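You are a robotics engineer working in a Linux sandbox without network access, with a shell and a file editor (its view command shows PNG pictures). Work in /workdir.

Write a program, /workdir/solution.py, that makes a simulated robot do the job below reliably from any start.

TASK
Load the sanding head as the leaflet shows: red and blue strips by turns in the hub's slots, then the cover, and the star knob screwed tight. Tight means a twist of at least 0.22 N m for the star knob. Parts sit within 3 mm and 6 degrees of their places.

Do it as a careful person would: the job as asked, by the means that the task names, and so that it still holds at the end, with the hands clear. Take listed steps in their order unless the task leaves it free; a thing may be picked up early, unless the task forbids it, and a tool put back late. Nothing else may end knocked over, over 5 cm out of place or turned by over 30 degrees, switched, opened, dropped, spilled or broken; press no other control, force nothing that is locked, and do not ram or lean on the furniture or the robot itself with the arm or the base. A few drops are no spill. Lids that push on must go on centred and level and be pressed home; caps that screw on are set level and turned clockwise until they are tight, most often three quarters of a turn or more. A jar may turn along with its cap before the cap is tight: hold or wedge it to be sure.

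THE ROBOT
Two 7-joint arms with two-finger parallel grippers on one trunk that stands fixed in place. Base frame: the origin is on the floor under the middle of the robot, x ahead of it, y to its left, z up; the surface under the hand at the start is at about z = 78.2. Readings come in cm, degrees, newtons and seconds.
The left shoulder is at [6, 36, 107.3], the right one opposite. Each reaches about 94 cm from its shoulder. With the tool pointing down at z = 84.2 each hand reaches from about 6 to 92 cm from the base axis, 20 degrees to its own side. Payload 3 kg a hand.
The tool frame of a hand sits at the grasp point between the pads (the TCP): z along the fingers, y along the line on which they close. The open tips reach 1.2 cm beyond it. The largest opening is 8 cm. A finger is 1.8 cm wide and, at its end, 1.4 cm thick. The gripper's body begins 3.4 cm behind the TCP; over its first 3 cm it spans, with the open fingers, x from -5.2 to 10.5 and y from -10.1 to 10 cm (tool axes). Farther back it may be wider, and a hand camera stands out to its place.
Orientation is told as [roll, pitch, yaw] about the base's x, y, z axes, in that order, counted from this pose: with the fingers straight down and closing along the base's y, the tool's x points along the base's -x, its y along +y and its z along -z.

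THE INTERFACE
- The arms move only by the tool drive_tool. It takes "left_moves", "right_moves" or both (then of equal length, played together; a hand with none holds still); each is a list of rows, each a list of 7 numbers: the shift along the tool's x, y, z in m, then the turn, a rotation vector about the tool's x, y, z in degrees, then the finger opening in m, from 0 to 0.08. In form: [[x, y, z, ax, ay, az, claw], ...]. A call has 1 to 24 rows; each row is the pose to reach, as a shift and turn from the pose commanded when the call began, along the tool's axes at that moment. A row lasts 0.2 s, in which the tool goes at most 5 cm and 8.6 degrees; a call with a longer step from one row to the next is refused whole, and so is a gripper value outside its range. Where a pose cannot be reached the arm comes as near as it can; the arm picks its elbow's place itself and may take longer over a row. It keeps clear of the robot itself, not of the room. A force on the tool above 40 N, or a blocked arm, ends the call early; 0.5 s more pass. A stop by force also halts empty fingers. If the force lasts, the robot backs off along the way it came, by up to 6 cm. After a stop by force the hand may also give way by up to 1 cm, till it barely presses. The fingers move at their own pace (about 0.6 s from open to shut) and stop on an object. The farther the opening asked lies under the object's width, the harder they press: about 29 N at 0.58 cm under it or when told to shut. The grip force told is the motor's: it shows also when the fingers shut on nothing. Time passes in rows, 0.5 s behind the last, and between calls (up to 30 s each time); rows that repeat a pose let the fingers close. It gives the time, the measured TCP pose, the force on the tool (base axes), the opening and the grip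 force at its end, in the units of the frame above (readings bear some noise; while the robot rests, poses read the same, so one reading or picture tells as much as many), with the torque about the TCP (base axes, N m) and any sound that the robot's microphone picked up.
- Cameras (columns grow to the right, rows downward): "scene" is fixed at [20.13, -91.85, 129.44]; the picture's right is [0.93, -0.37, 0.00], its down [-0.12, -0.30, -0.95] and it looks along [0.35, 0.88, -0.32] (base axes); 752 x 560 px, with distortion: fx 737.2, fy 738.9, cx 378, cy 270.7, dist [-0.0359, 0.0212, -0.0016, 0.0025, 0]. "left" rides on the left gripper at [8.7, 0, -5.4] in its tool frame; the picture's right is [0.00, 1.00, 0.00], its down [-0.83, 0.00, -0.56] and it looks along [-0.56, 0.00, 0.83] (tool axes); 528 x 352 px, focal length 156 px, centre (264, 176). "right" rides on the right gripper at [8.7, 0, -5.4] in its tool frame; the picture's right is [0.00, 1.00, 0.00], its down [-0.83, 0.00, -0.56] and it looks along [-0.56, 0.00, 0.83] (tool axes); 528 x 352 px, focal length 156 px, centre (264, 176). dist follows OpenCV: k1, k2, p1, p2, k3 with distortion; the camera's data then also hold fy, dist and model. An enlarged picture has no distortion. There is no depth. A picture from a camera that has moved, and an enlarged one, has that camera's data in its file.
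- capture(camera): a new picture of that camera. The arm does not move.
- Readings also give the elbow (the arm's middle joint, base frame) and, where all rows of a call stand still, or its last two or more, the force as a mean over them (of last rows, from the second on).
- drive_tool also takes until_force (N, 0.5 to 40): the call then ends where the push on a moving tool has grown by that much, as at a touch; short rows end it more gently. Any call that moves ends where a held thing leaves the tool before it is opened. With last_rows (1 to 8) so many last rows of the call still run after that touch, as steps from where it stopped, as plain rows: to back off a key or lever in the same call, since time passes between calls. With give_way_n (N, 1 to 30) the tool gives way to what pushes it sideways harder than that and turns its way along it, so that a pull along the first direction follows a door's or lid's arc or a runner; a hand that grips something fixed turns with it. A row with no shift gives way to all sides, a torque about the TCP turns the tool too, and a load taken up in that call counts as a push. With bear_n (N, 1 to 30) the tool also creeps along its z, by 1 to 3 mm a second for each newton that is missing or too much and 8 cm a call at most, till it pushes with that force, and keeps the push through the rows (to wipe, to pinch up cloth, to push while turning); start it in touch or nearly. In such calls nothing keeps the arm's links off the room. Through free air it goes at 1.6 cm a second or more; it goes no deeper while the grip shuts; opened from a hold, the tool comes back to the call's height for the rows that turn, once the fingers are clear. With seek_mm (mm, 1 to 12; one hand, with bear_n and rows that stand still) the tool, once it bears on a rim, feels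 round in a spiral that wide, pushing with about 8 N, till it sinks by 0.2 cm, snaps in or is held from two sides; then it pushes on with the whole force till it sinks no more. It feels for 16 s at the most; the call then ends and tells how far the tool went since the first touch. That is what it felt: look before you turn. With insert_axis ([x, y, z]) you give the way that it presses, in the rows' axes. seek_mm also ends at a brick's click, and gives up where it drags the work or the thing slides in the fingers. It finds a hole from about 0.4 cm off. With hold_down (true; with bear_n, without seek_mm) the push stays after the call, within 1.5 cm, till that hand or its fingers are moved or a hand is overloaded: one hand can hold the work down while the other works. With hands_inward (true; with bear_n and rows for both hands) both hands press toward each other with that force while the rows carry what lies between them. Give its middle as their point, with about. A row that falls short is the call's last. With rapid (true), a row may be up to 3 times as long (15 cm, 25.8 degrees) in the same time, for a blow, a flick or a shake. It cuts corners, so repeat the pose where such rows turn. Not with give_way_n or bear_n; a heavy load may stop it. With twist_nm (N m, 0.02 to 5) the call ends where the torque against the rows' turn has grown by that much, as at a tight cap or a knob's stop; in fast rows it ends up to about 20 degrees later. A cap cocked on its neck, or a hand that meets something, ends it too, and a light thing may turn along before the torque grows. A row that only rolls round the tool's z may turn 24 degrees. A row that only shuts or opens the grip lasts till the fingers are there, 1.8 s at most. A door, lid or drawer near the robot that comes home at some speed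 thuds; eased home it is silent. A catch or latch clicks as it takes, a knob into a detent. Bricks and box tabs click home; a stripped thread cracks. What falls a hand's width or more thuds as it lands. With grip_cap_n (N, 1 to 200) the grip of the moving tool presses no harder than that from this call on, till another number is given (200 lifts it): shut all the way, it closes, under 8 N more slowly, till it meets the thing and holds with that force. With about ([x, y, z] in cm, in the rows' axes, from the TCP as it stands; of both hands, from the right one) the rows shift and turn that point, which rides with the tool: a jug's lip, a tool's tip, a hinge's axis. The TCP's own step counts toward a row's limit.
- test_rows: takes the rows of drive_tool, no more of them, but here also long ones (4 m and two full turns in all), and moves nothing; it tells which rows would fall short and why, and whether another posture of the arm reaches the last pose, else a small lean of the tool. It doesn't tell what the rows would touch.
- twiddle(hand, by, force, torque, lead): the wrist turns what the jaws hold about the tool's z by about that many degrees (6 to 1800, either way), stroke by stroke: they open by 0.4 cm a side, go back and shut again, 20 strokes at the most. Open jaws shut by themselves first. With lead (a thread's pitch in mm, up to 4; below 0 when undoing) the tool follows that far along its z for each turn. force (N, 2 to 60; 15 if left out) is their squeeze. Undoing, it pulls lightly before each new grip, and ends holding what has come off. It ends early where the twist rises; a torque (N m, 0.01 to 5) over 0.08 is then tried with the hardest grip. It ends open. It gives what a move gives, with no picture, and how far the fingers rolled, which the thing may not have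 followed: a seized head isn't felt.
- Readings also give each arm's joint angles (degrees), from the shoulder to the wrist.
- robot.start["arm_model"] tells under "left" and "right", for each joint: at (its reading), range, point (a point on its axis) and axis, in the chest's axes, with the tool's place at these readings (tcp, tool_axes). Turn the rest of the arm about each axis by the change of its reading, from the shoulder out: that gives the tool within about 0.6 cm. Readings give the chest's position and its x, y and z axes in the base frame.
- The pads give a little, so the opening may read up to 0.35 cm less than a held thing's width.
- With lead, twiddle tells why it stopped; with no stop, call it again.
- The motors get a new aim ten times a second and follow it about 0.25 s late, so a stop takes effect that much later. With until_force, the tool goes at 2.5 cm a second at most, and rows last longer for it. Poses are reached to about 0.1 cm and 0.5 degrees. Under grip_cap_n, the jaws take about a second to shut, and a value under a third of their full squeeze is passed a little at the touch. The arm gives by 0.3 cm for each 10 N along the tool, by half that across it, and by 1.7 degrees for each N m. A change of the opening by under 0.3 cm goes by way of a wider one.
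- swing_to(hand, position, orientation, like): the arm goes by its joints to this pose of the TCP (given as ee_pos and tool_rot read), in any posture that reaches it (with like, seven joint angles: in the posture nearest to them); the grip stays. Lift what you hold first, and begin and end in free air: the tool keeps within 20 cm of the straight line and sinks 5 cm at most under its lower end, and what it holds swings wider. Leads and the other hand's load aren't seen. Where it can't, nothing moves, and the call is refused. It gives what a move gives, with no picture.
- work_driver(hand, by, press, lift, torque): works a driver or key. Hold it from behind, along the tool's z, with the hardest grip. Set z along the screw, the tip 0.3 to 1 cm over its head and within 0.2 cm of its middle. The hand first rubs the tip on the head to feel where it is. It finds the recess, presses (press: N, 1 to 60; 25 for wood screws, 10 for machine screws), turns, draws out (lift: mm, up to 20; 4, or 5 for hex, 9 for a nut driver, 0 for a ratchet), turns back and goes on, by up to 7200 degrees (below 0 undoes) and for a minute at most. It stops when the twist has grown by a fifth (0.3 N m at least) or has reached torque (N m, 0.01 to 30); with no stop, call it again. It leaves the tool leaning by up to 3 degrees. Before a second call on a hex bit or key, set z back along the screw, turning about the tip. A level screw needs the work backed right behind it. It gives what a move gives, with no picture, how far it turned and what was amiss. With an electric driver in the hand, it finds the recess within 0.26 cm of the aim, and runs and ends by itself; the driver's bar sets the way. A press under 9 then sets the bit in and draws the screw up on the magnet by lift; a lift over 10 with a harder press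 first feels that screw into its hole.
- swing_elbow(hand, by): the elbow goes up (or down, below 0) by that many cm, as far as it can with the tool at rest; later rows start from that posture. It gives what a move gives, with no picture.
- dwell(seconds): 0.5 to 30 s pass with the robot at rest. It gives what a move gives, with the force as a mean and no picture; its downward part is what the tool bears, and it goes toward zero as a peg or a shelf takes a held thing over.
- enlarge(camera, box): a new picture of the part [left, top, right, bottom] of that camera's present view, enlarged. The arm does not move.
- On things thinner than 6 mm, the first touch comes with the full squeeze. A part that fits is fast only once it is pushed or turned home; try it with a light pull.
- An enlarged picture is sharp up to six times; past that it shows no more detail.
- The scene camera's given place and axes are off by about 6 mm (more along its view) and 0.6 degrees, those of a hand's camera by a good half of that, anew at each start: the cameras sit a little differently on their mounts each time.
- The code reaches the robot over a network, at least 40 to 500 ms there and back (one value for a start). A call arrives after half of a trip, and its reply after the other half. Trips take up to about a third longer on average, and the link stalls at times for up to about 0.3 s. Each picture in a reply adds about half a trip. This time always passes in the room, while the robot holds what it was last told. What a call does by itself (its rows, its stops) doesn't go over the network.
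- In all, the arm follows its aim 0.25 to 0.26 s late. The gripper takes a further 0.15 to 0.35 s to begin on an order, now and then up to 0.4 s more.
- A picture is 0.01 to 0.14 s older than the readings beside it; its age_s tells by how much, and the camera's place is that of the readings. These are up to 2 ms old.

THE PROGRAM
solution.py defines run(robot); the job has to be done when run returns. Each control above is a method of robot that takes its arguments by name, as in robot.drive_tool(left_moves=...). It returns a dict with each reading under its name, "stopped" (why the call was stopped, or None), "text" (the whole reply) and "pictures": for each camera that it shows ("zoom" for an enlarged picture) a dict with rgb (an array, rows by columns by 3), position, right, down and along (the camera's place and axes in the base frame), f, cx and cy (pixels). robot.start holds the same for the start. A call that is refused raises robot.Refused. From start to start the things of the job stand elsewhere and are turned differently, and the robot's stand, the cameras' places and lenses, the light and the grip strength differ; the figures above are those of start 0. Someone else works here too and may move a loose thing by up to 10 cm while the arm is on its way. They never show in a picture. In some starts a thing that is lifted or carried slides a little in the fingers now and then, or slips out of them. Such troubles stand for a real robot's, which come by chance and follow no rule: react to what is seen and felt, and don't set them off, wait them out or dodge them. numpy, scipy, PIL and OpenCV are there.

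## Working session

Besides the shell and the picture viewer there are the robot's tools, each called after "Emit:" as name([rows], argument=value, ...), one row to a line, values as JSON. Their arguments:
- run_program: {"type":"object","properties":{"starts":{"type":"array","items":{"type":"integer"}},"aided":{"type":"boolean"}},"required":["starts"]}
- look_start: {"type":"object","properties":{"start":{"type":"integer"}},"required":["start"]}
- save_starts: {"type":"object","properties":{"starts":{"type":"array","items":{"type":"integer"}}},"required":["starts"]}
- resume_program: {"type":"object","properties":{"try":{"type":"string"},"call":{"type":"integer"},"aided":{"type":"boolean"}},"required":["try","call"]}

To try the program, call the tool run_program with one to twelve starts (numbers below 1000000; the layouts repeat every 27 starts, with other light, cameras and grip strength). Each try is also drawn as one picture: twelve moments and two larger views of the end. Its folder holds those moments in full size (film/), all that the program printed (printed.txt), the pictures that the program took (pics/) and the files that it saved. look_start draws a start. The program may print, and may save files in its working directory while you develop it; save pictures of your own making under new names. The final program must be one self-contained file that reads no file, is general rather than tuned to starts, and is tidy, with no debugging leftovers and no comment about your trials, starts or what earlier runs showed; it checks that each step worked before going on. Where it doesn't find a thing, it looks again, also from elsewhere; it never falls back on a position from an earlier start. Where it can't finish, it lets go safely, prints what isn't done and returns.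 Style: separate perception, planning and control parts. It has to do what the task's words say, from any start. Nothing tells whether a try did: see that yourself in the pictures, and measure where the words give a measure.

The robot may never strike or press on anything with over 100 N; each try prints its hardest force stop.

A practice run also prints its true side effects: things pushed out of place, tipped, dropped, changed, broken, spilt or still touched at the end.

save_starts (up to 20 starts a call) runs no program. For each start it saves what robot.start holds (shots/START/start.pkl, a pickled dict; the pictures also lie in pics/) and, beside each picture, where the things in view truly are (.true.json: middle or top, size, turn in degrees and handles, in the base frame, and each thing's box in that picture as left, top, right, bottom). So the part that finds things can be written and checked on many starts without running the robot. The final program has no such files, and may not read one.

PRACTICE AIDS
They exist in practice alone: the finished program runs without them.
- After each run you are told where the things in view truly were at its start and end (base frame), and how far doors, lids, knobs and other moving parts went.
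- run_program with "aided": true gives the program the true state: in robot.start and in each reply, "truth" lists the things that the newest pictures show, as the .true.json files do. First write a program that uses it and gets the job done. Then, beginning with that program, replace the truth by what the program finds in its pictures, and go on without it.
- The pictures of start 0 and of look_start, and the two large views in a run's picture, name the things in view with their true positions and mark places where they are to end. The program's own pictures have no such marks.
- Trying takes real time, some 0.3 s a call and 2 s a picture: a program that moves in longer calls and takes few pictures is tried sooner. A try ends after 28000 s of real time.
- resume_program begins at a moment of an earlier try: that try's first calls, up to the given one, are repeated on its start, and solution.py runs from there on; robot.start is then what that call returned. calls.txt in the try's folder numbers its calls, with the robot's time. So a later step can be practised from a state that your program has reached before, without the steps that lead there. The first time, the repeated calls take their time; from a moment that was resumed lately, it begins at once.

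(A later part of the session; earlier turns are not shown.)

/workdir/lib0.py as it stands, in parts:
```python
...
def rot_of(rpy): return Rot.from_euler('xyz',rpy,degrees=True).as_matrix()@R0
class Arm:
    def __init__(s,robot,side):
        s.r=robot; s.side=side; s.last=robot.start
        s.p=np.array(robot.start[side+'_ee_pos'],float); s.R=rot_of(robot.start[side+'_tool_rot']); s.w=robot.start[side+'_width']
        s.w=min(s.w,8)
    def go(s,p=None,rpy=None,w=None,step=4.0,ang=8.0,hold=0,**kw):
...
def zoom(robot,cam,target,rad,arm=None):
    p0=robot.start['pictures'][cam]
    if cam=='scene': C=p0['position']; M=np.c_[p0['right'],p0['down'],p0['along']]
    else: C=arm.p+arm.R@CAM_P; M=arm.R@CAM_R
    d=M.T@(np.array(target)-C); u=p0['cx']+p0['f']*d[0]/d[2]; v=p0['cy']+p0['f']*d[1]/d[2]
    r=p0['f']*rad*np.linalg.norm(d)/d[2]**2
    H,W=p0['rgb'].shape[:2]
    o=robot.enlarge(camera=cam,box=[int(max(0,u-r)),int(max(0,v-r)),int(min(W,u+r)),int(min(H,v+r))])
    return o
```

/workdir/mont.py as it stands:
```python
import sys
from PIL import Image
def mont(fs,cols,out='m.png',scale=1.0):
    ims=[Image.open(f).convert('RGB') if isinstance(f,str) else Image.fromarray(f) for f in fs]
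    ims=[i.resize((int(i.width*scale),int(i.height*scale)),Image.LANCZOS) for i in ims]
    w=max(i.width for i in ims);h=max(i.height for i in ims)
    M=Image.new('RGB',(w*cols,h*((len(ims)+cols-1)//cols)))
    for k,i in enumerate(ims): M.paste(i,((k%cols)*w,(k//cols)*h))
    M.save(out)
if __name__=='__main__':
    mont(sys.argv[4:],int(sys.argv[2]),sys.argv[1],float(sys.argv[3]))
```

View /workdir/m.png

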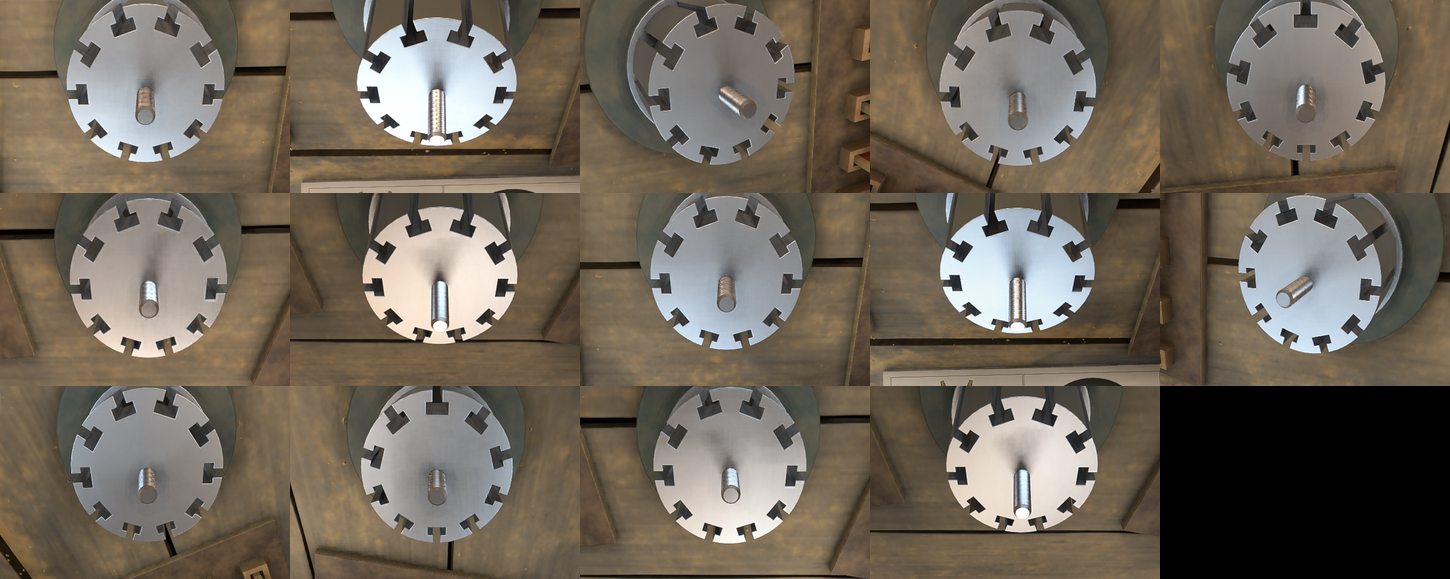

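View /workdir/m2.png

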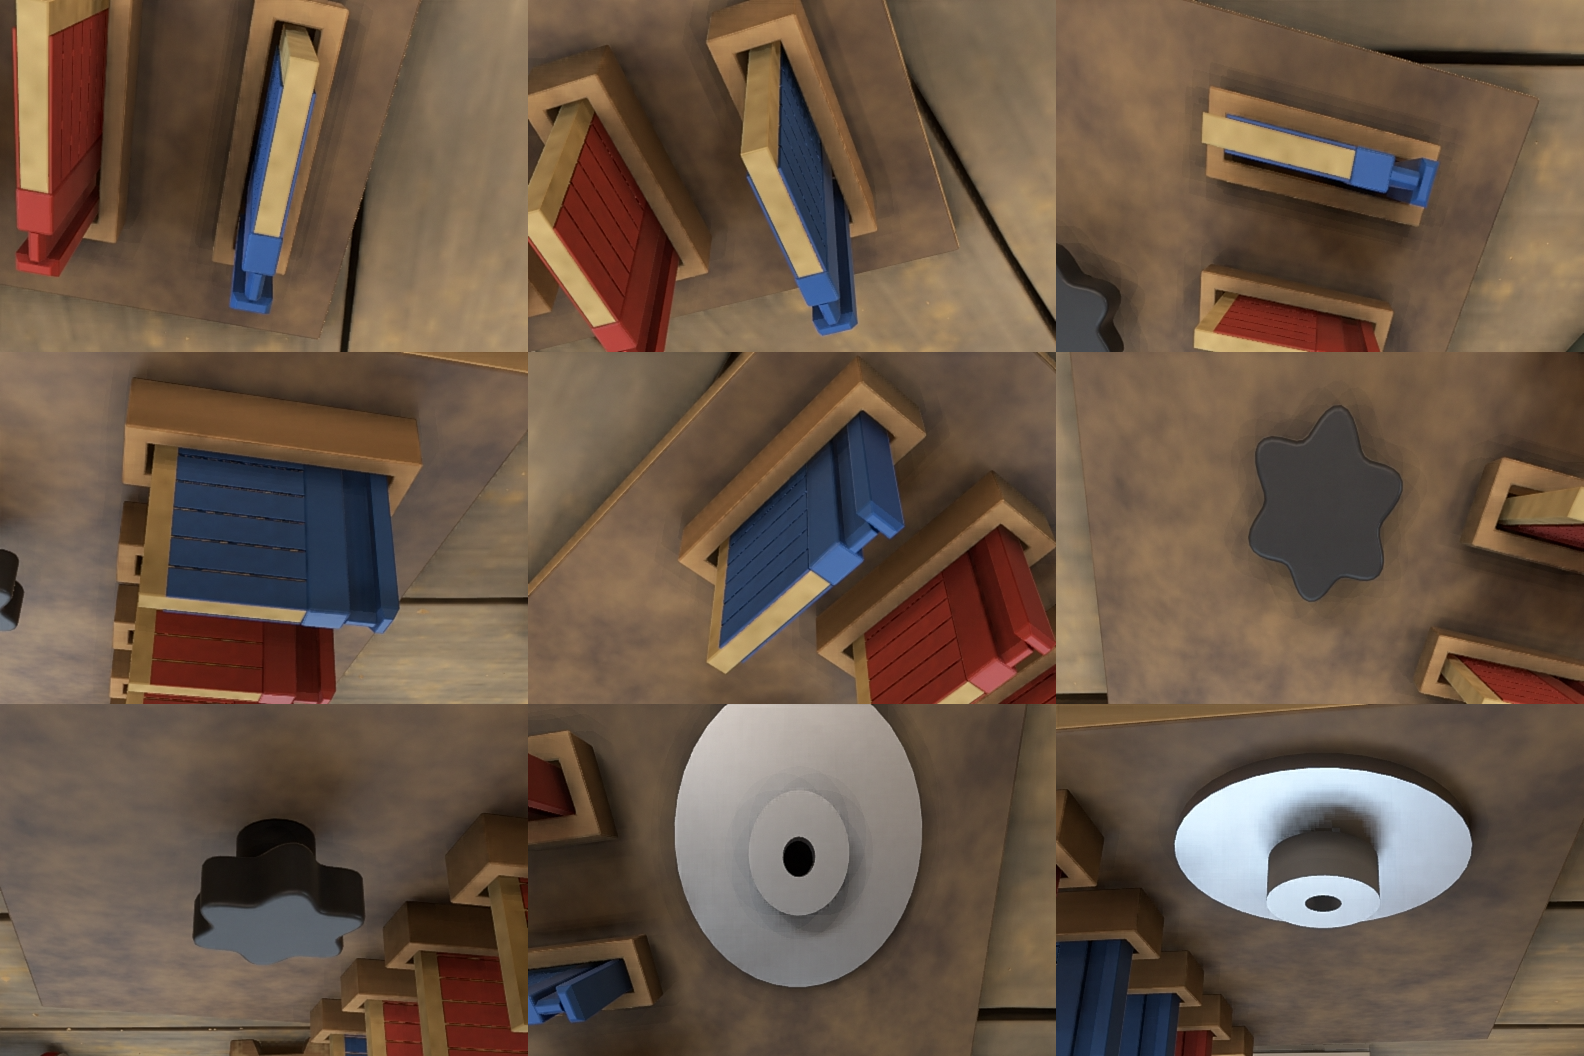

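View /workdir/m3.png

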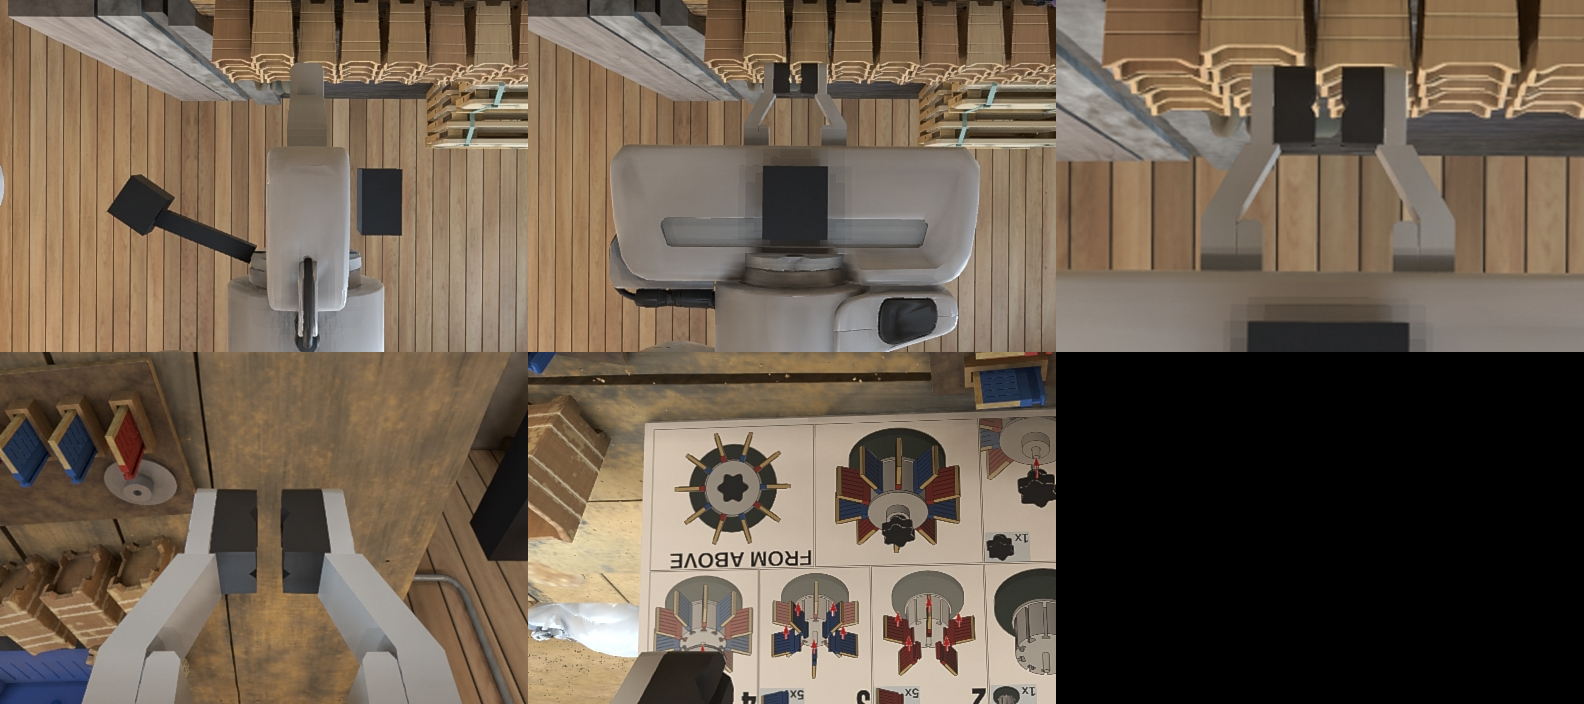

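```bash
cd /workdir; cat > fit0.py <<'E'
import numpy as np, cv2, pickle
from scipy.spatial.transform import Rotation as Rot
from scipy.optimize import least_squares
from lib0 import rot_of
np.set_printoptions(precision=3,suppress=True,linewidth=160)
class View:
    def __init__(s,p):
        s.rgb=p['rgb']; s.C=np.array(p['position'],float); M=np.c_[p['right'],p['down'],p['along']]
        u,_,vt=np.linalg.svd(M); s.M=u@vt
        s.f=p['f']; s.c=np.array([p['cx'],p['cy']])-0.5
        s.lab=cv2.GaussianBlur(cv2.cvtColor(s.rgb.astype(np.float32)/255,cv2.COLOR_RGB2Lab),(0,0),0.8)
        s.fix=np.zeros(6)
    def cam(s,fix=None):
        fix=s.fix if fix is None else fix
        return s.C+s.M@fix[:3], s.M@Rot.from_rotvec(fix[3:],degrees=True).as_matrix()
    def proj(s,P,fix=None):
        C,M=s.cam(fix); d=(P-C)@M
        return s.c+s.f*d[...,:2]/d[...,2:]
    def ray(s,uv):
        C,M=s.cam(); d=M@np.r_[(np.array(uv)-s.c)/s.f,1]; return C,d/np.linalg.norm(d)
    def rect(s,o,ex,ey,hx,hy,ppc):
        xs=np.arange(-hx,hx,1/ppc); ys=np.arange(-hy,hy,1/ppc)
        P=np.array(o)+xs[None,:,None]*np.array(ex)+ys[:,None,None]*np.array(ey)
        uv=s.proj(P).astype(np.float32)
        return cv2.remap(s.rgb,uv[...,0],uv[...,1],cv2.INTER_CUBIC)
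    def match(s,P,T,rng,fix=None):
        a=s.proj(P,fix); t=s.proj(P+0.01*T,fix)-a; t/=np.linalg.norm(t,axis=1,keepdims=True)+1e-12
        n=np.c_[t[:,1],-t[:,0]]
        k=np.arange(-rng-1,rng+1.01,0.5)
        uv=(a[:,None]+k[None,:,None]*n[:,None]).astype(np.float32)
        pr=cv2.remap(s.lab,uv[...,0],uv[...,1],cv2.INTER_CUBIC,borderMode=cv2.BORDER_REPLICATE)
        g=np.linalg.norm(pr[:,2:]-pr[:,:-2],axis=2); k=k[1:-1]
        pk=(g[:,1:-1]>=g[:,2:])&(g[:,1:-1]>g[:,:-2])
        sc=g[:,1:-1]*pk*np.exp(-0.5*(k[1:-1]/rng)**2)
        i=sc.argmax(1)+1; r=np.arange(len(P))
        l,m,h=g[r,i-1],g[r,i],g[r,i+1]
        off=k[i]+0.25*(l-h)/np.minimum(l-2*m+h,-1e-6)
        H,W=s.rgb.shape[:2]
        ok=(sc.max(1)>1.5)&(a[:,0]>3)&(a[:,0]<W-4)&(a[:,1]>3)&(a[:,1]<H-4)
        return a+off[:,None]*n,n,ok
def hubpts(g):
    R,r1,r2,w1,w2=g
    P=[];T=[]
    def seg(a,b,n):
        for t in np.linspace(0.25,0.75,n): P.append(np.array(a)*(1-t)+np.array(b)*t); T.append(np.subtract(b,a))
    seg((r1,-w1),(r1,w1),4)
    for sg in(1,-1):
        seg((r1,sg*w1),(r2,sg*w1),2); seg((r2,sg*w1),(r2,sg*w2),2); seg((r2,sg*w2),(R,sg*w2),2)
    for a in np.radians(np.linspace(7,29,8)): P.append(R*np.array([np.cos(a),np.sin(a)])); T.append([-np.sin(a),np.cos(a)])
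    P=np.c_[P,np.zeros(len(P))];T=np.c_[T,np.zeros(len(T))]
    Rs=Rot.from_euler('z',18+36*np.arange(10),degrees=True).as_matrix()
    return np.concatenate([P@q.T for q in Rs]),np.concatenate([T@q.T for q in Rs])
E
cat > cal0.py <<'E'
from fit0 import *
o=pickle.load(open('runs/004_start2/out.pkl','rb'))
for x in o[1:4]+o[18:20]:
    v=View(x[3]['pictures']['zoom']); p=np.array(x[2][x[1]+'_ee_pos']); R=rot_of(x[2][x[1]+'_tool_rot'])
    print(R.T@(v.C-p),(R.T@v.M)[:,2],'cmd err',p-x[4],Rot.from_matrix(x[5].T@R).as_rotvec(degrees=True))
fixes={}
for side in('right','left'):
    V=[View(x[3]['pictures']['zoom']) for x in o if x[0]=='hub' and x[1]==side]
    x=np.r_[np.zeros(6),67.5,0,86.5,0,3.5,2.75,3.2,.45,.2]
    def model(x):
        P,T=hubpts(x[10:]); q=Rot.from_euler('z',x[9],degrees=True).as_matrix(); return P@q.T+x[6:9],T@q.T
    for it,rng in enumerate((25,25,20,15,10,10,6,6,4,3,3)):
        P,T=model(x); m=[v.match(P,T,rng,x[:6]) for v in V]
        x0=x.copy()
        def res(x):
            P,_=model(x); return np.concatenate([(((v.proj(P,x[:6])-a)*n).sum(1))[ok] for v,(a,n,ok) in zip(V,m)]+[np.repeat((x-x0)[11:]-(x-x0)[10]*np.array([1,1,0,0]),100)*(100 if it<4 else 0)])
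        x=least_squares(res,x,loss='cauchy',f_scale=rng/4).x
    print(side,x); fixes[side]=x[:6]
    P,T=model(x)
    for v in V:
        a,n,ok=v.match(P,T,3,x[:6]); r=least_squares(lambda d:(((v.proj(P+d,x[:6])-a)*n).sum(1))[ok],np.zeros(3),loss='cauchy',f_scale=.5)
        print('  ',r.x,np.median(abs(r.fun)).round(2),ok.mean().round(2))
pickle.dump(fixes,open('fix2.pkl','wb'))
for t in o[-1][3]['truth']:
    if 'strip' not in t['name']: print(t)
E
python3 cal0.py
```

```text
[ 8.63  0.03 -5.35] [-0.561 -0.001  0.827] cmd err [0.04 0.13 0.02] [0. 0. 0.]
[ 8.609  0.044 -5.357] [-0.562 -0.002  0.827] cmd err [ 0.061  0.05  -0.004] [-0.184  0.3   -0.181]
[ 8.654  0.029 -5.365] [-0.562 -0.001  0.827] cmd err [0.05  0.094 0.034] [-0.2   -0.06  -0.128]
[ 8.672 -0.04  -5.321] [-0.561 -0.001  0.828] cmd err [0.011 0.04  0.006] [ 0.  -0.1  0. ]
[ 8.646 -0.047 -5.304] [-0.561 -0.     0.828] cmd err [-0.03   0.086 -0.136] [-0.    -0.256 -0.12 ]
right [-0.248 -0.081  0.428 -0.267  0.643 -0.328 67.51   0.017 86.85   0.55   3.647  2.711  3.183  0.489  0.216]
   [ 0.003 -0.004 -0.002] 0.15 1.0
   [ 0.008 -0.004 -0.004] 0.18 1.0
   [-0.007 -0.011  0.004] 0.17 1.0
   [0.012 0.014 0.009] 0.22 1.0
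   [-0.013 -0.002  0.016] 0.21 0.99
   [-0.001  0.029 -0.021] 0.19 1.0
   [-0.012 -0.012 -0.011] 0.22 1.0
left [-0.169  0.158  0.31  -0.227  0.289 -0.254 67.495 -0.06  86.737  0.158  3.576  2.656  3.124  0.483  0.215]
   [0.016 0.003 0.013] 0.16 1.0
   [ 0.    -0.013 -0.012] 0.13 1.0
   [-0.008 -0.001 -0.001] 0.14 1.0
   [-0.001 -0.003  0.005] 0.2 0.99
   [ 0.013  0.005 -0.012] 0.16 1.0
   [-0.003  0.01  -0.004] 0.14 0.98
   [-0.007 -0.008  0.005] 0.21 1.0
{'name': 'hub cover', 'centre': [63.1, 24.1, 79.9], 'size': [7.4, 7.0, 1.6], 'yaw': -103.0, 'tilt': 0, 'foot_top_z': [79.1, 80.7]}
{'name': 'star knob', 'centre': [62.7, -24.0, 80.4], 'size': [4.1, 3.6, 2.6], 'yaw': 49.0, 'tilt': 0, 'foot_top_z': [79.1, 81.7]}
{'name': 'slotted hub', 'centre': [67.5, 0.0, 83.8], 'size': [12.0, 12.0, 11.3], 'yaw': -90.0, 'tilt': 0, 'foot_top_z': [78.2, 89.5]}
{'name': 'parts board', 'centre': [70.6, 20.8, 79.3], 'size': [21.0, 24.0, 2.3], 'yaw': -84.0, 'tilt': 0, 'foot_top_z': [78.2, 80.5]}
{'name': 'sanding head leaflet', 'centre': [95.9, 6.2, 91.5], 'size': [42.0, 19.3, 26.5], 'yaw': -87.0, 'tilt': 0, 'foot_top_z': [78.2, 104.7]}
{'name': 'parts board', 'centre': [66.7, -21.6, 79.3], 'size': [21.0, 24.0, 2.3], 'yaw': -101.0, 'tilt': 0, 'foot_top_z': [78.2, 80.5]}
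```

```bash
cd /workdir; cat > cal1.py <<'E'
from fit0 import *
o=pickle.load(open('runs/004_start2/out.pkl','rb'))
fixes=pickle.load(open('fix2.pkl','rb'))
for mode in ('f','Rfix'):
  for side in('right','left'):
    V=[View(x[3]['pictures']['zoom']) for x in o if x[0]=='hub' and x[1]==side]
    f0=[v.f for v in V]
    x=np.r_[fixes[side],67.5,0,86.8,0,3.6,2.68,3.15,.485,.215,0]
    def model(x):
        for v,f in zip(V,f0): v.f=f*(1+x[15]/100)
        P,T=hubpts(x[10:15]); q=Rot.from_euler('z',x[9],degrees=True).as_matrix(); return P@q.T+x[6:9],T@q.T
    for it,rng in enumerate((10,10,6,6,4,3,3)):
        P,T=model(x); m=[v.match(P,T,rng,x[:6]) for v in V]
        def res(x):
            P,_=model(x); return np.concatenate([(((v.proj(P,x[:6])-a)*n).sum(1))[ok] for v,(a,n,ok) in zip(V,m)]+([] if mode=='f' else [np.repeat([x[15],x[10]-3.6],100)*100]))
        r=least_squares(res,x,loss='cauchy',f_scale=rng/4); x=r.x
    print(mode,side,x,r.cost)
    if mode!='f': fixes[side]=x[:6]
pickle.dump(fixes,open('fix2b.pkl','wb'))
from mont import mont
ims=[]
for side,c,yaw in (('right',[58.6,-15.3,81.55],-101),('left',[62,15.3,81.55],-84)):
    V=[View(x[3]['pictures']['zoom']) for x in o if x[0]=='strip' and x[1]==side]
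    ex=np.array([np.cos(np.radians(yaw)),np.sin(np.radians(yaw)),0]); ey=np.cross([0,0,1],ex)
    for v in V: v.fix=fixes[side]
    a=V[3].rect(c-0.35*ey,ex,[0,0,-1],3.5,3,100); b=V[2].rect(np.array(c)+[0,0,2.4],ex,-ey,3.5,3,100)
    for im in(a,b):
        for k in range(0,700,50):
            for j in range(0,600,50): cv2.circle(im,(k,j),2 if (k-350)%100==0 and j%100==0 else 1,(0,255,0),-1)
        ims.append(im)
mont(ims,2)
E
python3 cal1.py
```

```text
f right [-0.249 -0.08   0.429 -0.257  0.649 -0.336 67.51   0.017 86.85   0.56   3.646  2.71   3.182  0.489  0.216  0.036] 152.78769954453762
f left [-0.166  0.162  0.308 -0.206  0.274 -0.238 67.495 -0.06  86.737  0.135  3.574  2.655  3.123  0.482  0.215  0.078] 122.4085033896562
Rfix right [-0.232 -0.104  0.619 -0.139  0.566 -0.254 67.51   0.019 86.851  0.447  3.6    2.676  3.143  0.483  0.213  0.   ] 156.63930205698537
Rfix left [-0.162  0.173  0.208 -0.289  0.248 -0.216 67.495 -0.06  86.737  0.102  3.6    2.674  3.145  0.486  0.217 -0.   ] 123.63205288665617
```

View /workdir/m.png

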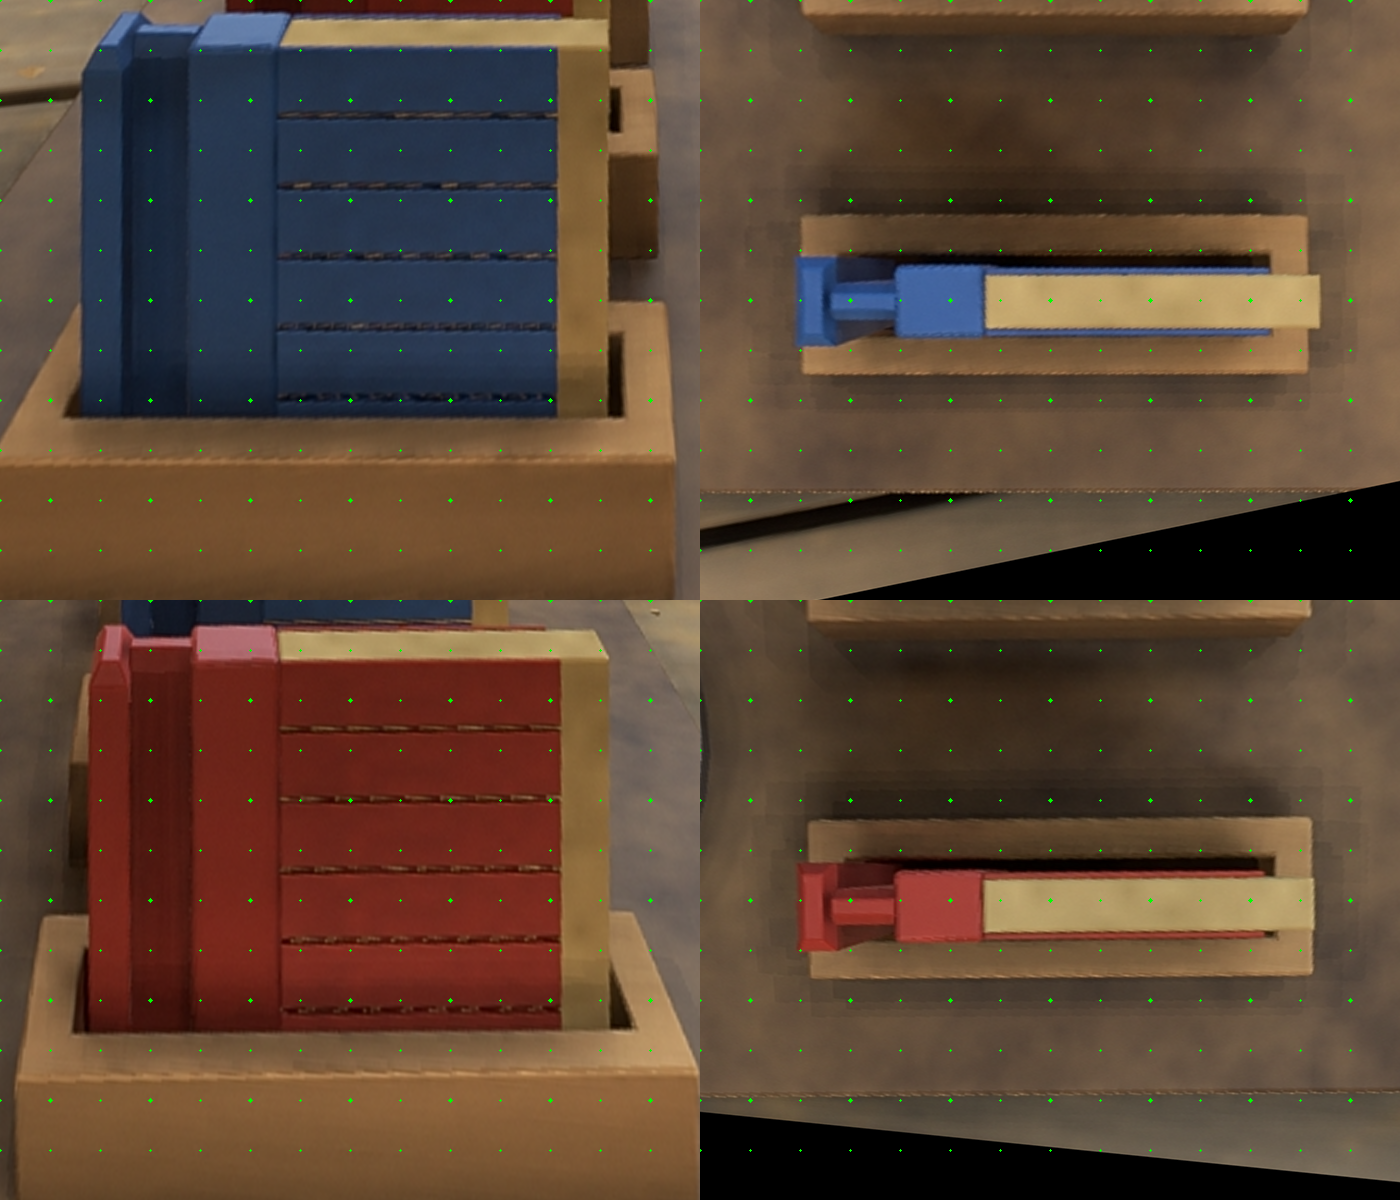

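```bash
cd /workdir; cat > cal2.py <<'E'
from fit0 import *
from mont import mont
o=pickle.load(open('runs/004_start2/out.pkl','rb'))
fixes=pickle.load(open('fix2b.pkl','rb'))
def get(tag,side):
    V=[View(x[3]['pictures']['zoom']) for x in o if x[0]==tag and x[1]==side]
    for v in V: v.fix=fixes.get(side,np.zeros(6))
    return V
def grid(im,ppc):
    H,W=im.shape[:2]
    for i in range(-20,21):
        for j in range(-20,21): cv2.circle(im,(int(W/2+i*ppc),int(H/2+j*ppc)),2 if i==0 or j==0 else 1,(0,255,0),-1)
    return im
G=get('grip','left'); K=get('part','right'); C=get('part','left')
ims=[grid(G[0].rect([50,0,105],[-1,0,0],[0,0,-1],12.5,10,20),20),grid(G[2].rect([50,0.9,101],[-1,0,0],[0,0,-1],4.17,3.33,60),60),
 grid(K[1].rect([62.7,-24,81.7],[1,0,0],[0,-1,0],3.125,2.5,80),80),grid(K[2].rect([62.7,-24,80.7],[0,1,0],[0,0,-1],3.125,2.5,80),80),
 grid(C[1].rect([63.1,24.1,80.7],[1,0,0],[0,-1,0],4.17,3.33,60),60),grid(C[2].rect([63.1,24.1,80.1],[0,1,0],[0,0,-1],4.17,3.33,60),60)]
ims[3]=np.clip(255*(ims[3]/255.)**0.5,0,255).astype(np.uint8)
mont(ims,3)
E
python3 cal2.py
cat lib0.py > solution.py; cat >> solution.py <<'E'
def run(robot):
    L=Arm(robot,'left'); R=Arm(robot,'right')
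    out=[]
    hub=np.array([67.5,0,86.8])
    def P(A,tag):
        r=A.last; s=A.side
        print(tag,r['time_s'],r[s+'_ee_pos'],r[s+'_tool_rot'],'F',r[s+'_force'],r[s+'_moment'],'w',r[s+'_width'],r[s+'_finger_force'],r['stopped'],[l for l in r['text'].split('\n') if not l.startswith(('left','right','chest','time'))])
    def shot(A,tag,t,rad,scene=False):
        d=robot.dwell(seconds=0.5)
        o=zoom(robot,A.side,t,rad,A); out.append((tag,A.side,d,o,A.p.copy(),A.R.copy()))
        if scene: out.append((tag,'scene',d,zoom(robot,'scene',t,7),A.p.copy(),A.R.copy()))
    R.go([45,-35,110])
    u=lambda a:np.array([np.cos(np.radians(a)),np.sin(np.radians(a)),0])
    for c,slot,fl in (([62,15.3,81.55],-162,0),([66.5,15.8,81.55],126-360,180)):
        g=np.array(c)+0.8*u(-84)+[0,0,1.6]
        L.go(g+[0,0,10],[0,0,-84+fl],w=2.2); L.go(g+[0,0,3]); shot(L,'pre',c,4)
        L.go(g,step=1,until_force=5,hold=1); P(L,'down')
        L.go(w=0,hold=3); P(L,'shut'); shot(L,'shut',c,4)
        L.go(g+[0,0,2],step=1); P(L,'up');L.go(g+[0,0,13])
        q=hub+(5.32+0.8)*u(slot)+[0,-0.05,2.45+1.6+0.4]
        L.go(q+[0,0,5],[0,0,slot+fl]);L.go(q,hold=2); P(L,'over'); shot(L,'over',q-[0,0,1.6],4.5,True)
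        L.go(q-[0,0,1.2],step=0.2,until_force=4); P(L,'in1')
        L.go(q-[0,0,5.7],step=0.5,until_force=8); P(L,'in2')
        L.go(w=1.6,hold=3); P(L,'open');L.go(L.p+[0,0,4]); shot(L,'done',q-[0,0,7],4.5,True); L.go(L.p+[0,0,7])
    g=np.array([63.1,24.1,80.85])
    L.go(g+[0,0,15],[0,0,0],w=5); L.go(g+[0,0,2]); L.go(g,step=1,until_force=5); P(L,'cdown'); L.go(w=0,hold=4); P(L,'cshut'); L.go(g+[0,0,12])
    q=np.array([67.5,-0.05,89.5+1.75+0.4]); L.go(q+[0,0,1]); L.go(q,hold=2); shot(L,'cover',q-[0,0,1.6],5,True)
    L.go(q-[0,0,3.6],step=0.3,until_force=5); P(L,'con'); L.go(w=5,hold=3); L.go(L.p+[0,0,8]); L.go([45,35,110])
    g=np.array([62.7,-24,81.3])
    R.go(g+[0,0,12],[0,0,49],w=6); R.go(g+[0,0,3]); shot(R,'kpre',g,4); R.go(g,step=1,until_force=5); R.go(w=0,hold=4); P(R,'kshut'); R.go(g+[0,0,13])
    q=np.array([67.5,0,89.5+2.2+0.4]); R.go(q+[0,0,1]); R.go(q,hold=2); shot(R,'knob',q-[0,0,1.6],4,True)
    R.go(q-[0,0,2],step=0.2,until_force=4); P(R,'kon');shot(R,'knob',q-[0,0,1.6],4,True)
    for i in range(3):
        R.last=robot.twiddle(hand='right',by=1080,force=25,torque=0.35,lead=1.25); P(R,'tw')
        print([t for t in robot.capture(camera='right')['truth'] if 'knob' in t['name'] or 'hub' in t['name']])
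    R.p=np.array(R.last['right_ee_pos']); R.R=rot_of(R.last['right_tool_rot']); R.go(w=6,hold=2); R.go(R.p+[0,0,6]); shot(R,'end',hub,6,True)
    pickle.dump(out,open('out.pkl','wb'))
E
```

```text
(no output)
```

View /workdir/m.png

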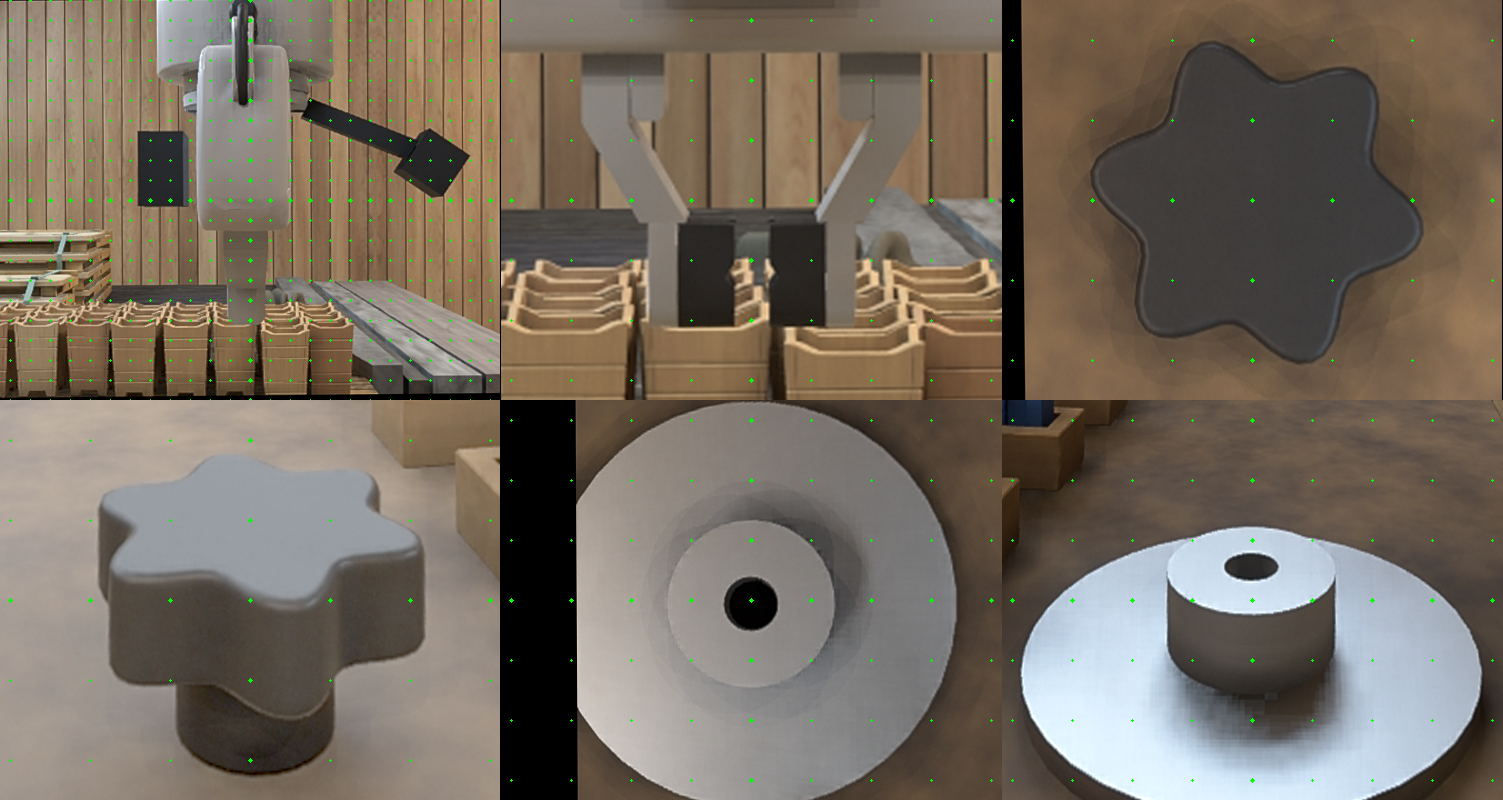

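Emit:
run_program(starts=[2], aided=true)

```text
start 2: the program ran to its end; ended at 296 s after 88 calls; force stops 0; side effects: none; picture: runs/005_start2/film.png
truly, at the start (base frame, cm): red sanding strip middle [62.0, 15.3, 81.6], turned -84.0 degrees; blue sanding strip middle [66.5, 15.8, 81.6], turned -84.0 degrees; red sanding strip middle [75.7, 16.8, 81.6], turned -84.0 degrees; blue sanding strip middle [71.1, 16.3, 81.6], turned -84.0 degrees; red sanding strip middle [63.1, -16.2, 81.6], turned -101.0 degrees; blue sanding strip middle [80.3, 17.3, 81.6], turned -84.0 degrees; red sanding strip middle [67.6, -17.1, 81.6], turned -101.0 degrees; blue sanding strip middle [58.6, -15.3, 81.6], turned -101.0 degrees; red sanding strip middle [72.1, -18.1, 81.6], turned -101.0 degrees; blue sanding strip middle [76.6, -19.0, 81.6], turned -101.0 degrees; hub cover middle [63.1, 24.1, 79.9], turned -103.0 degrees; star knob middle [62.7, -24.0, 80.4], turned 49.0 degrees; parts board middle [66.7, -21.6, 79.3], turned -101.0 degrees; parts board middle [70.6, 20.8, 79.3], turned -84.0 degrees; slotted hub middle [67.5, 0.0, 83.8], turned -90.0 degrees; rough wooden holder middle [63.5, 42.0, 81.4], turned -160.0 degrees
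truly, at the end (base frame, cm): red sanding strip middle [62.2, -0.6, 84.2], turned -174.0 degrees; blue sanding strip middle [66.5, 16.0, 81.6], turned -84.0 degrees; red sanding strip middle [75.7, 16.8, 81.6], turned -84.0 degrees; blue sanding strip middle [71.1, 16.3, 81.6], turned -84.0 degrees; red sanding strip middle [63.1, -16.2, 81.6], turned -101.0 degrees; blue sanding strip middle [80.3, 17.3, 81.6], turned -84.0 degrees; red sanding strip middle [67.6, -17.1, 81.6], turned -101.0 degrees; blue sanding strip middle [58.6, -15.3, 81.6], turned -101.0 degrees; red sanding strip middle [72.1, -18.1, 81.6], turned -101.0 degrees; blue sanding strip middle [76.6, -19.0, 81.6], turned -101.0 degrees; hub cover middle [63.1, 24.1, 79.9], turned -103.0 degrees; star knob middle [67.4, 0.0, 89.7], turned 37.0 degrees; slotted hub middle [67.4, 0.0, 83.8], turned -102.0 degrees; parts board middle [70.6, 20.8, 79.3], turned -84.0 degrees; parts board middle [66.7, -21.6, 79.3], turned -101.0 degrees; sanding head leaflet middle [95.9, 6.2, 91.5], turned -87.0 degrees
truly, parts that move: grinder switch slides from 0 (shut) to 12 (open) mm: -0 at the start, -0 to -0 on the way, -0 at the end
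None []
cshut 64.9 [63.79, 6.54, 81.62] [0.0, -0.1, 85.6] F [0.4, 0.6, -1.8] [-0.04, 0.0, 0.02] w 0.01 22.6 None []
con 72.5 [63.9, 6.62, 88.89] [0.0, -0.1, 85.6] F [0.2, 0.3, 0.0] [0.05, -0.03, -0.01] w 0.01 23.1 None []
kshut 86.8 [62.81, -24.07, 81.3] [-0.1, -0.1, 49.1] F [0.0, 0.5, 0.7] [-0.04, 0.03, 0.03] w 3.48 30.0 None []
kon 94.8 [67.55, 0.03, 92.68] [-0.2, -0.2, 49.0] F [-0.5, -0.6, 0.0] [0.02, -0.11, -0.02] w 3.44 29.8 stopped in row 3 (right hand): the force on the tool changed by as much as was asked; the commanded pose now lies on the row's line, as far along as the tool got ["stopped in row 3 (right hand): the force on the tool changed by as much as was asked; the commanded pose now lies on the row's line, as far along as the tool got"]
tw 162.4 [67.52, -0.04, 92.41] [-0.4, -0.3, -137.3] F [-0.3, 0.5, 0.2] [-0.02, 0.03, 0.01] w 5.26 0.1 None ['fingers rolled: 667.0', 'strokes: 5']
[{'name': 'hub cover', 'centre': [63.1, 24.1, 79.9], 'size': [7.4, 7.0, 1.6], 'yaw': -103.0, 'tilt': 0, 'foot_top_z': [79.1, 80.7]}, {'name': 'star knob', 'centre': [67.5, 0.0, 90.2], 'size': [4.1, 3.6, 2.6], 'yaw': 102.0, 'tilt': 0, 'foot_top_z': [88.9, 91.5]}, {'name': 'slotted hub', 'centre': [67.5, 0.0, 83.8], 'size': [12.0, 12.0, 11.3], 'yaw': -90.0, 'tilt': 0, 'foot_top_z': [78.2, 89.5]}]
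tw 226.4 [67.4, -0.02, 92.01] [-0.3, 0.5, -57.7] F [0.3, 0.1, 0.3] [0.0, -0.03, -0.02] w 5.35 0.1 None ['fingers rolled: 1001.0', 'strokes: 6']
[{'name': 'hub cover', 'centre': [63.1, 24.1, 79.9], 'size': [7.4, 7.0, 1.6], 'yaw': -103.0, 'tilt': 0, 'foot_top_z': [79.1, 80.7]}, {'name': 'star knob', 'centre': [67.5, 0.0, 89.9], 'size': [4.1, 3.6, 2.6], 'yaw': -178.0, 'tilt': 0, 'foot_top_z': [88.6, 91.2]}, {'name': 'slotted hub', 'centre': [67.5, 0.0, 83.8], 'size': [12.0, 12.0, 11.3], 'yaw': -90.0, 'tilt': 0, 'foot_top_z': [78.2, 89.5]}]
tw 291.4 [67.49, 0.08, 91.86] [0.1, 0.2, -147.1] F [-0.5, -0.1, 0.2] [0.0, 0.0, 0.0] w 5.24 0.1 the twist at the wrist rose to the torque asked for ['fingers rolled: 483.0', 'strokes: 6', 'stopped: the twist at the wrist rose to the torque asked for']
[{'name': 'hub cover', 'centre': [63.1, 24.1, 79.9], 'size': [7.4, 7.0, 1.6], 'yaw': -103.0, 'tilt': 0, 'foot_top_z': [79.1, 80.7]}, {'name': 'star knob', 'centre': [67.4, 0.0, 89.7], 'size': [4.1, 3.6, 2.6], 'yaw': 37.0, 'tilt': 0, 'foot_top_z': [88.4, 91.0]}, {'name': 'slotted hub', 'centre': [67.4, 0.0, 83.8], 'size': [12.0, 12.0, 11.3], 'yaw': -102.0, 'tilt': 0, 'foot_top_z': [78.2, 89.5]}]
```

```bash
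cd /workdir; head -17 runs/005_start2/printed.txt | cut -c1-330;  python3 - <<E
import pickle
from mont import mont
o=pickle.load(open('runs/005_start2/out.pkl','rb'))
print([(i,x[0],x[1]) for i,x in enumerate(o)])
import cv2
mont([cv2.resize(o[i][3]['pictures']['zoom']['rgb'],None,fx=k,fy=k) for i in (0,1,2,3,4,6,7,-6,-5) for k in [1 if o[i][1]!='scene' else .62]],3,'m.png',1)
E
```

```text
down 8.6 [62.1, 14.61, 83.07] [0.1, -0.1, -83.9] F [0.1, -0.6, 0.7] [0.02, 0.02, -0.01] w 2.25 0.0 None []
shut 10.4 [62.09, 14.62, 83.08] [0.1, -0.1, -83.9] F [0.0, -0.5, 0.4] [0.02, -0.01, 0.01] w 0.61 30.2 None []
up 12.7 [62.14, 14.55, 85.07] [0.1, -0.1, -83.9] F [-0.4, 0.0, -0.5] [0.04, 0.0, 0.01] w 0.61 30.2 None []
over 17.9 [61.63, -1.97, 91.17] [0.0, -0.1, -162.2] F [-0.4, -0.3, -0.8] [0.0, 0.04, 0.0] w 0.61 29.6 None []
in1 21.3 [61.77, -1.9, 90.03] [0.0, -0.1, -162.0] F [0.4, 0.0, -0.2] [0.01, 0.0, -0.01] w 0.61 30.3 None []
in2 24.0 [61.77, -1.88, 85.78] [0.0, 0.0, -162.0] F [2.9, 0.8, 0.3] [0.02, 0.02, -0.03] w 0.61 29.8 stopped in row 9 (left hand): the force on the tool changed by as much as was asked; the commanded pose now lies on the row's line, as far along as the tool got ["stopped in row 9 (left hand): the force on the tool changed by as m
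open 25.9 [61.68, -1.93, 85.78] [0.0, 0.0, -162.0] F [0.9, 0.1, 0.7] [0.02, 0.02, 0.01] w 1.63 0.2 None []
down 38.2 [66.58, 15.06, 83.19] [0.0, 0.0, 95.8] F [0.4, 0.0, 0.2] [0.01, 0.02, -0.02] w 2.21 0.0 None []
shut 40.0 [66.58, 15.05, 83.2] [0.0, 0.0, 95.8] F [0.0, -0.1, -0.8] [0.0, 0.01, 0.01] w 0.63 29.9 None []
up 42.2 [66.59, 15.03, 85.03] [0.0, 0.0, 95.8] F [-0.3, 0.4, 0.4] [-0.02, 0.02, -0.04] w 0.63 30.1 None []
over 45.9 [66.5, 14.8, 91.18] [0.0, 0.0, 93.3] F [0.4, -0.4, -0.1] [0.0, 0.02, 0.0] w 0.01 22.2 None []
in1 48.1 [66.5, 14.79, 91.18] [0.0, 0.0, 93.3] F [-0.1, -0.1, -0.2] [0.01, -0.01, 0.0] w 0.01 22.7 stopped in row 1 (left hand): the held thing left the tool; the commanded pose is now the measured one ['stopped in row 1 (left hand): the held thing left the tool; the commanded pose is now the measured one']
in2 53.5 [63.85, 4.82, 85.54] [0.1, 0.0, 93.3] F [-0.3, -0.2, 0.3] [0.0, -0.04, 0.01] w 0.01 22.1 None []
open 55.3 [63.89, 4.85, 85.55] [0.0, 0.0, 93.3] F [-0.2, 0.1, -0.5] [0.0, -0.04, 0.02] w 1.61 0.0 None []
cdown 62.7 [63.79, 6.54, 81.61] [0.0, -0.1, 85.6] F [-0.5, -0.4, 0.0] [0.02, 0.01, 0.02] w 4.99 0.1 None []
cshut 64.9 [63.79, 6.54, 81.62] [0.0, -0.1, 85.6] F [0.4, 0.6, -1.8] [-0.04, 0.0, 0.02] w 0.01 22.6 None []
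con 72.5 [63.9, 6.62, 88.89] [0.0, -0.1, 85.6] F [0.2, 0.3, 0.0] [0.05, -0.03, -0.01] w 0.01 23.1 None []
[(0, 'pre', 'left'), (1, 'shut', 'left'), (2, 'over', 'left'), (3, 'over', 'scene'), (4, 'done', 'left'), (5, 'done', 'scene'), (6, 'pre', 'left'), (7, 'shut', 'left'), (8, 'over', 'left'), (9, 'over', 'scene'), (10, 'done', 'left'), (11, 'done', 'scene'), (12, 'cover', 'left'), (13, 'cover', 'scene'), (14, 'kpre', 'right'), (15, 'knob', 'right'), (16, 'knob', 'scene'), (17, 'knob', 'right'), (18, 'knob', 'scene'), (19, 'end', 'right'), (20, 'end', 'scene')]
```

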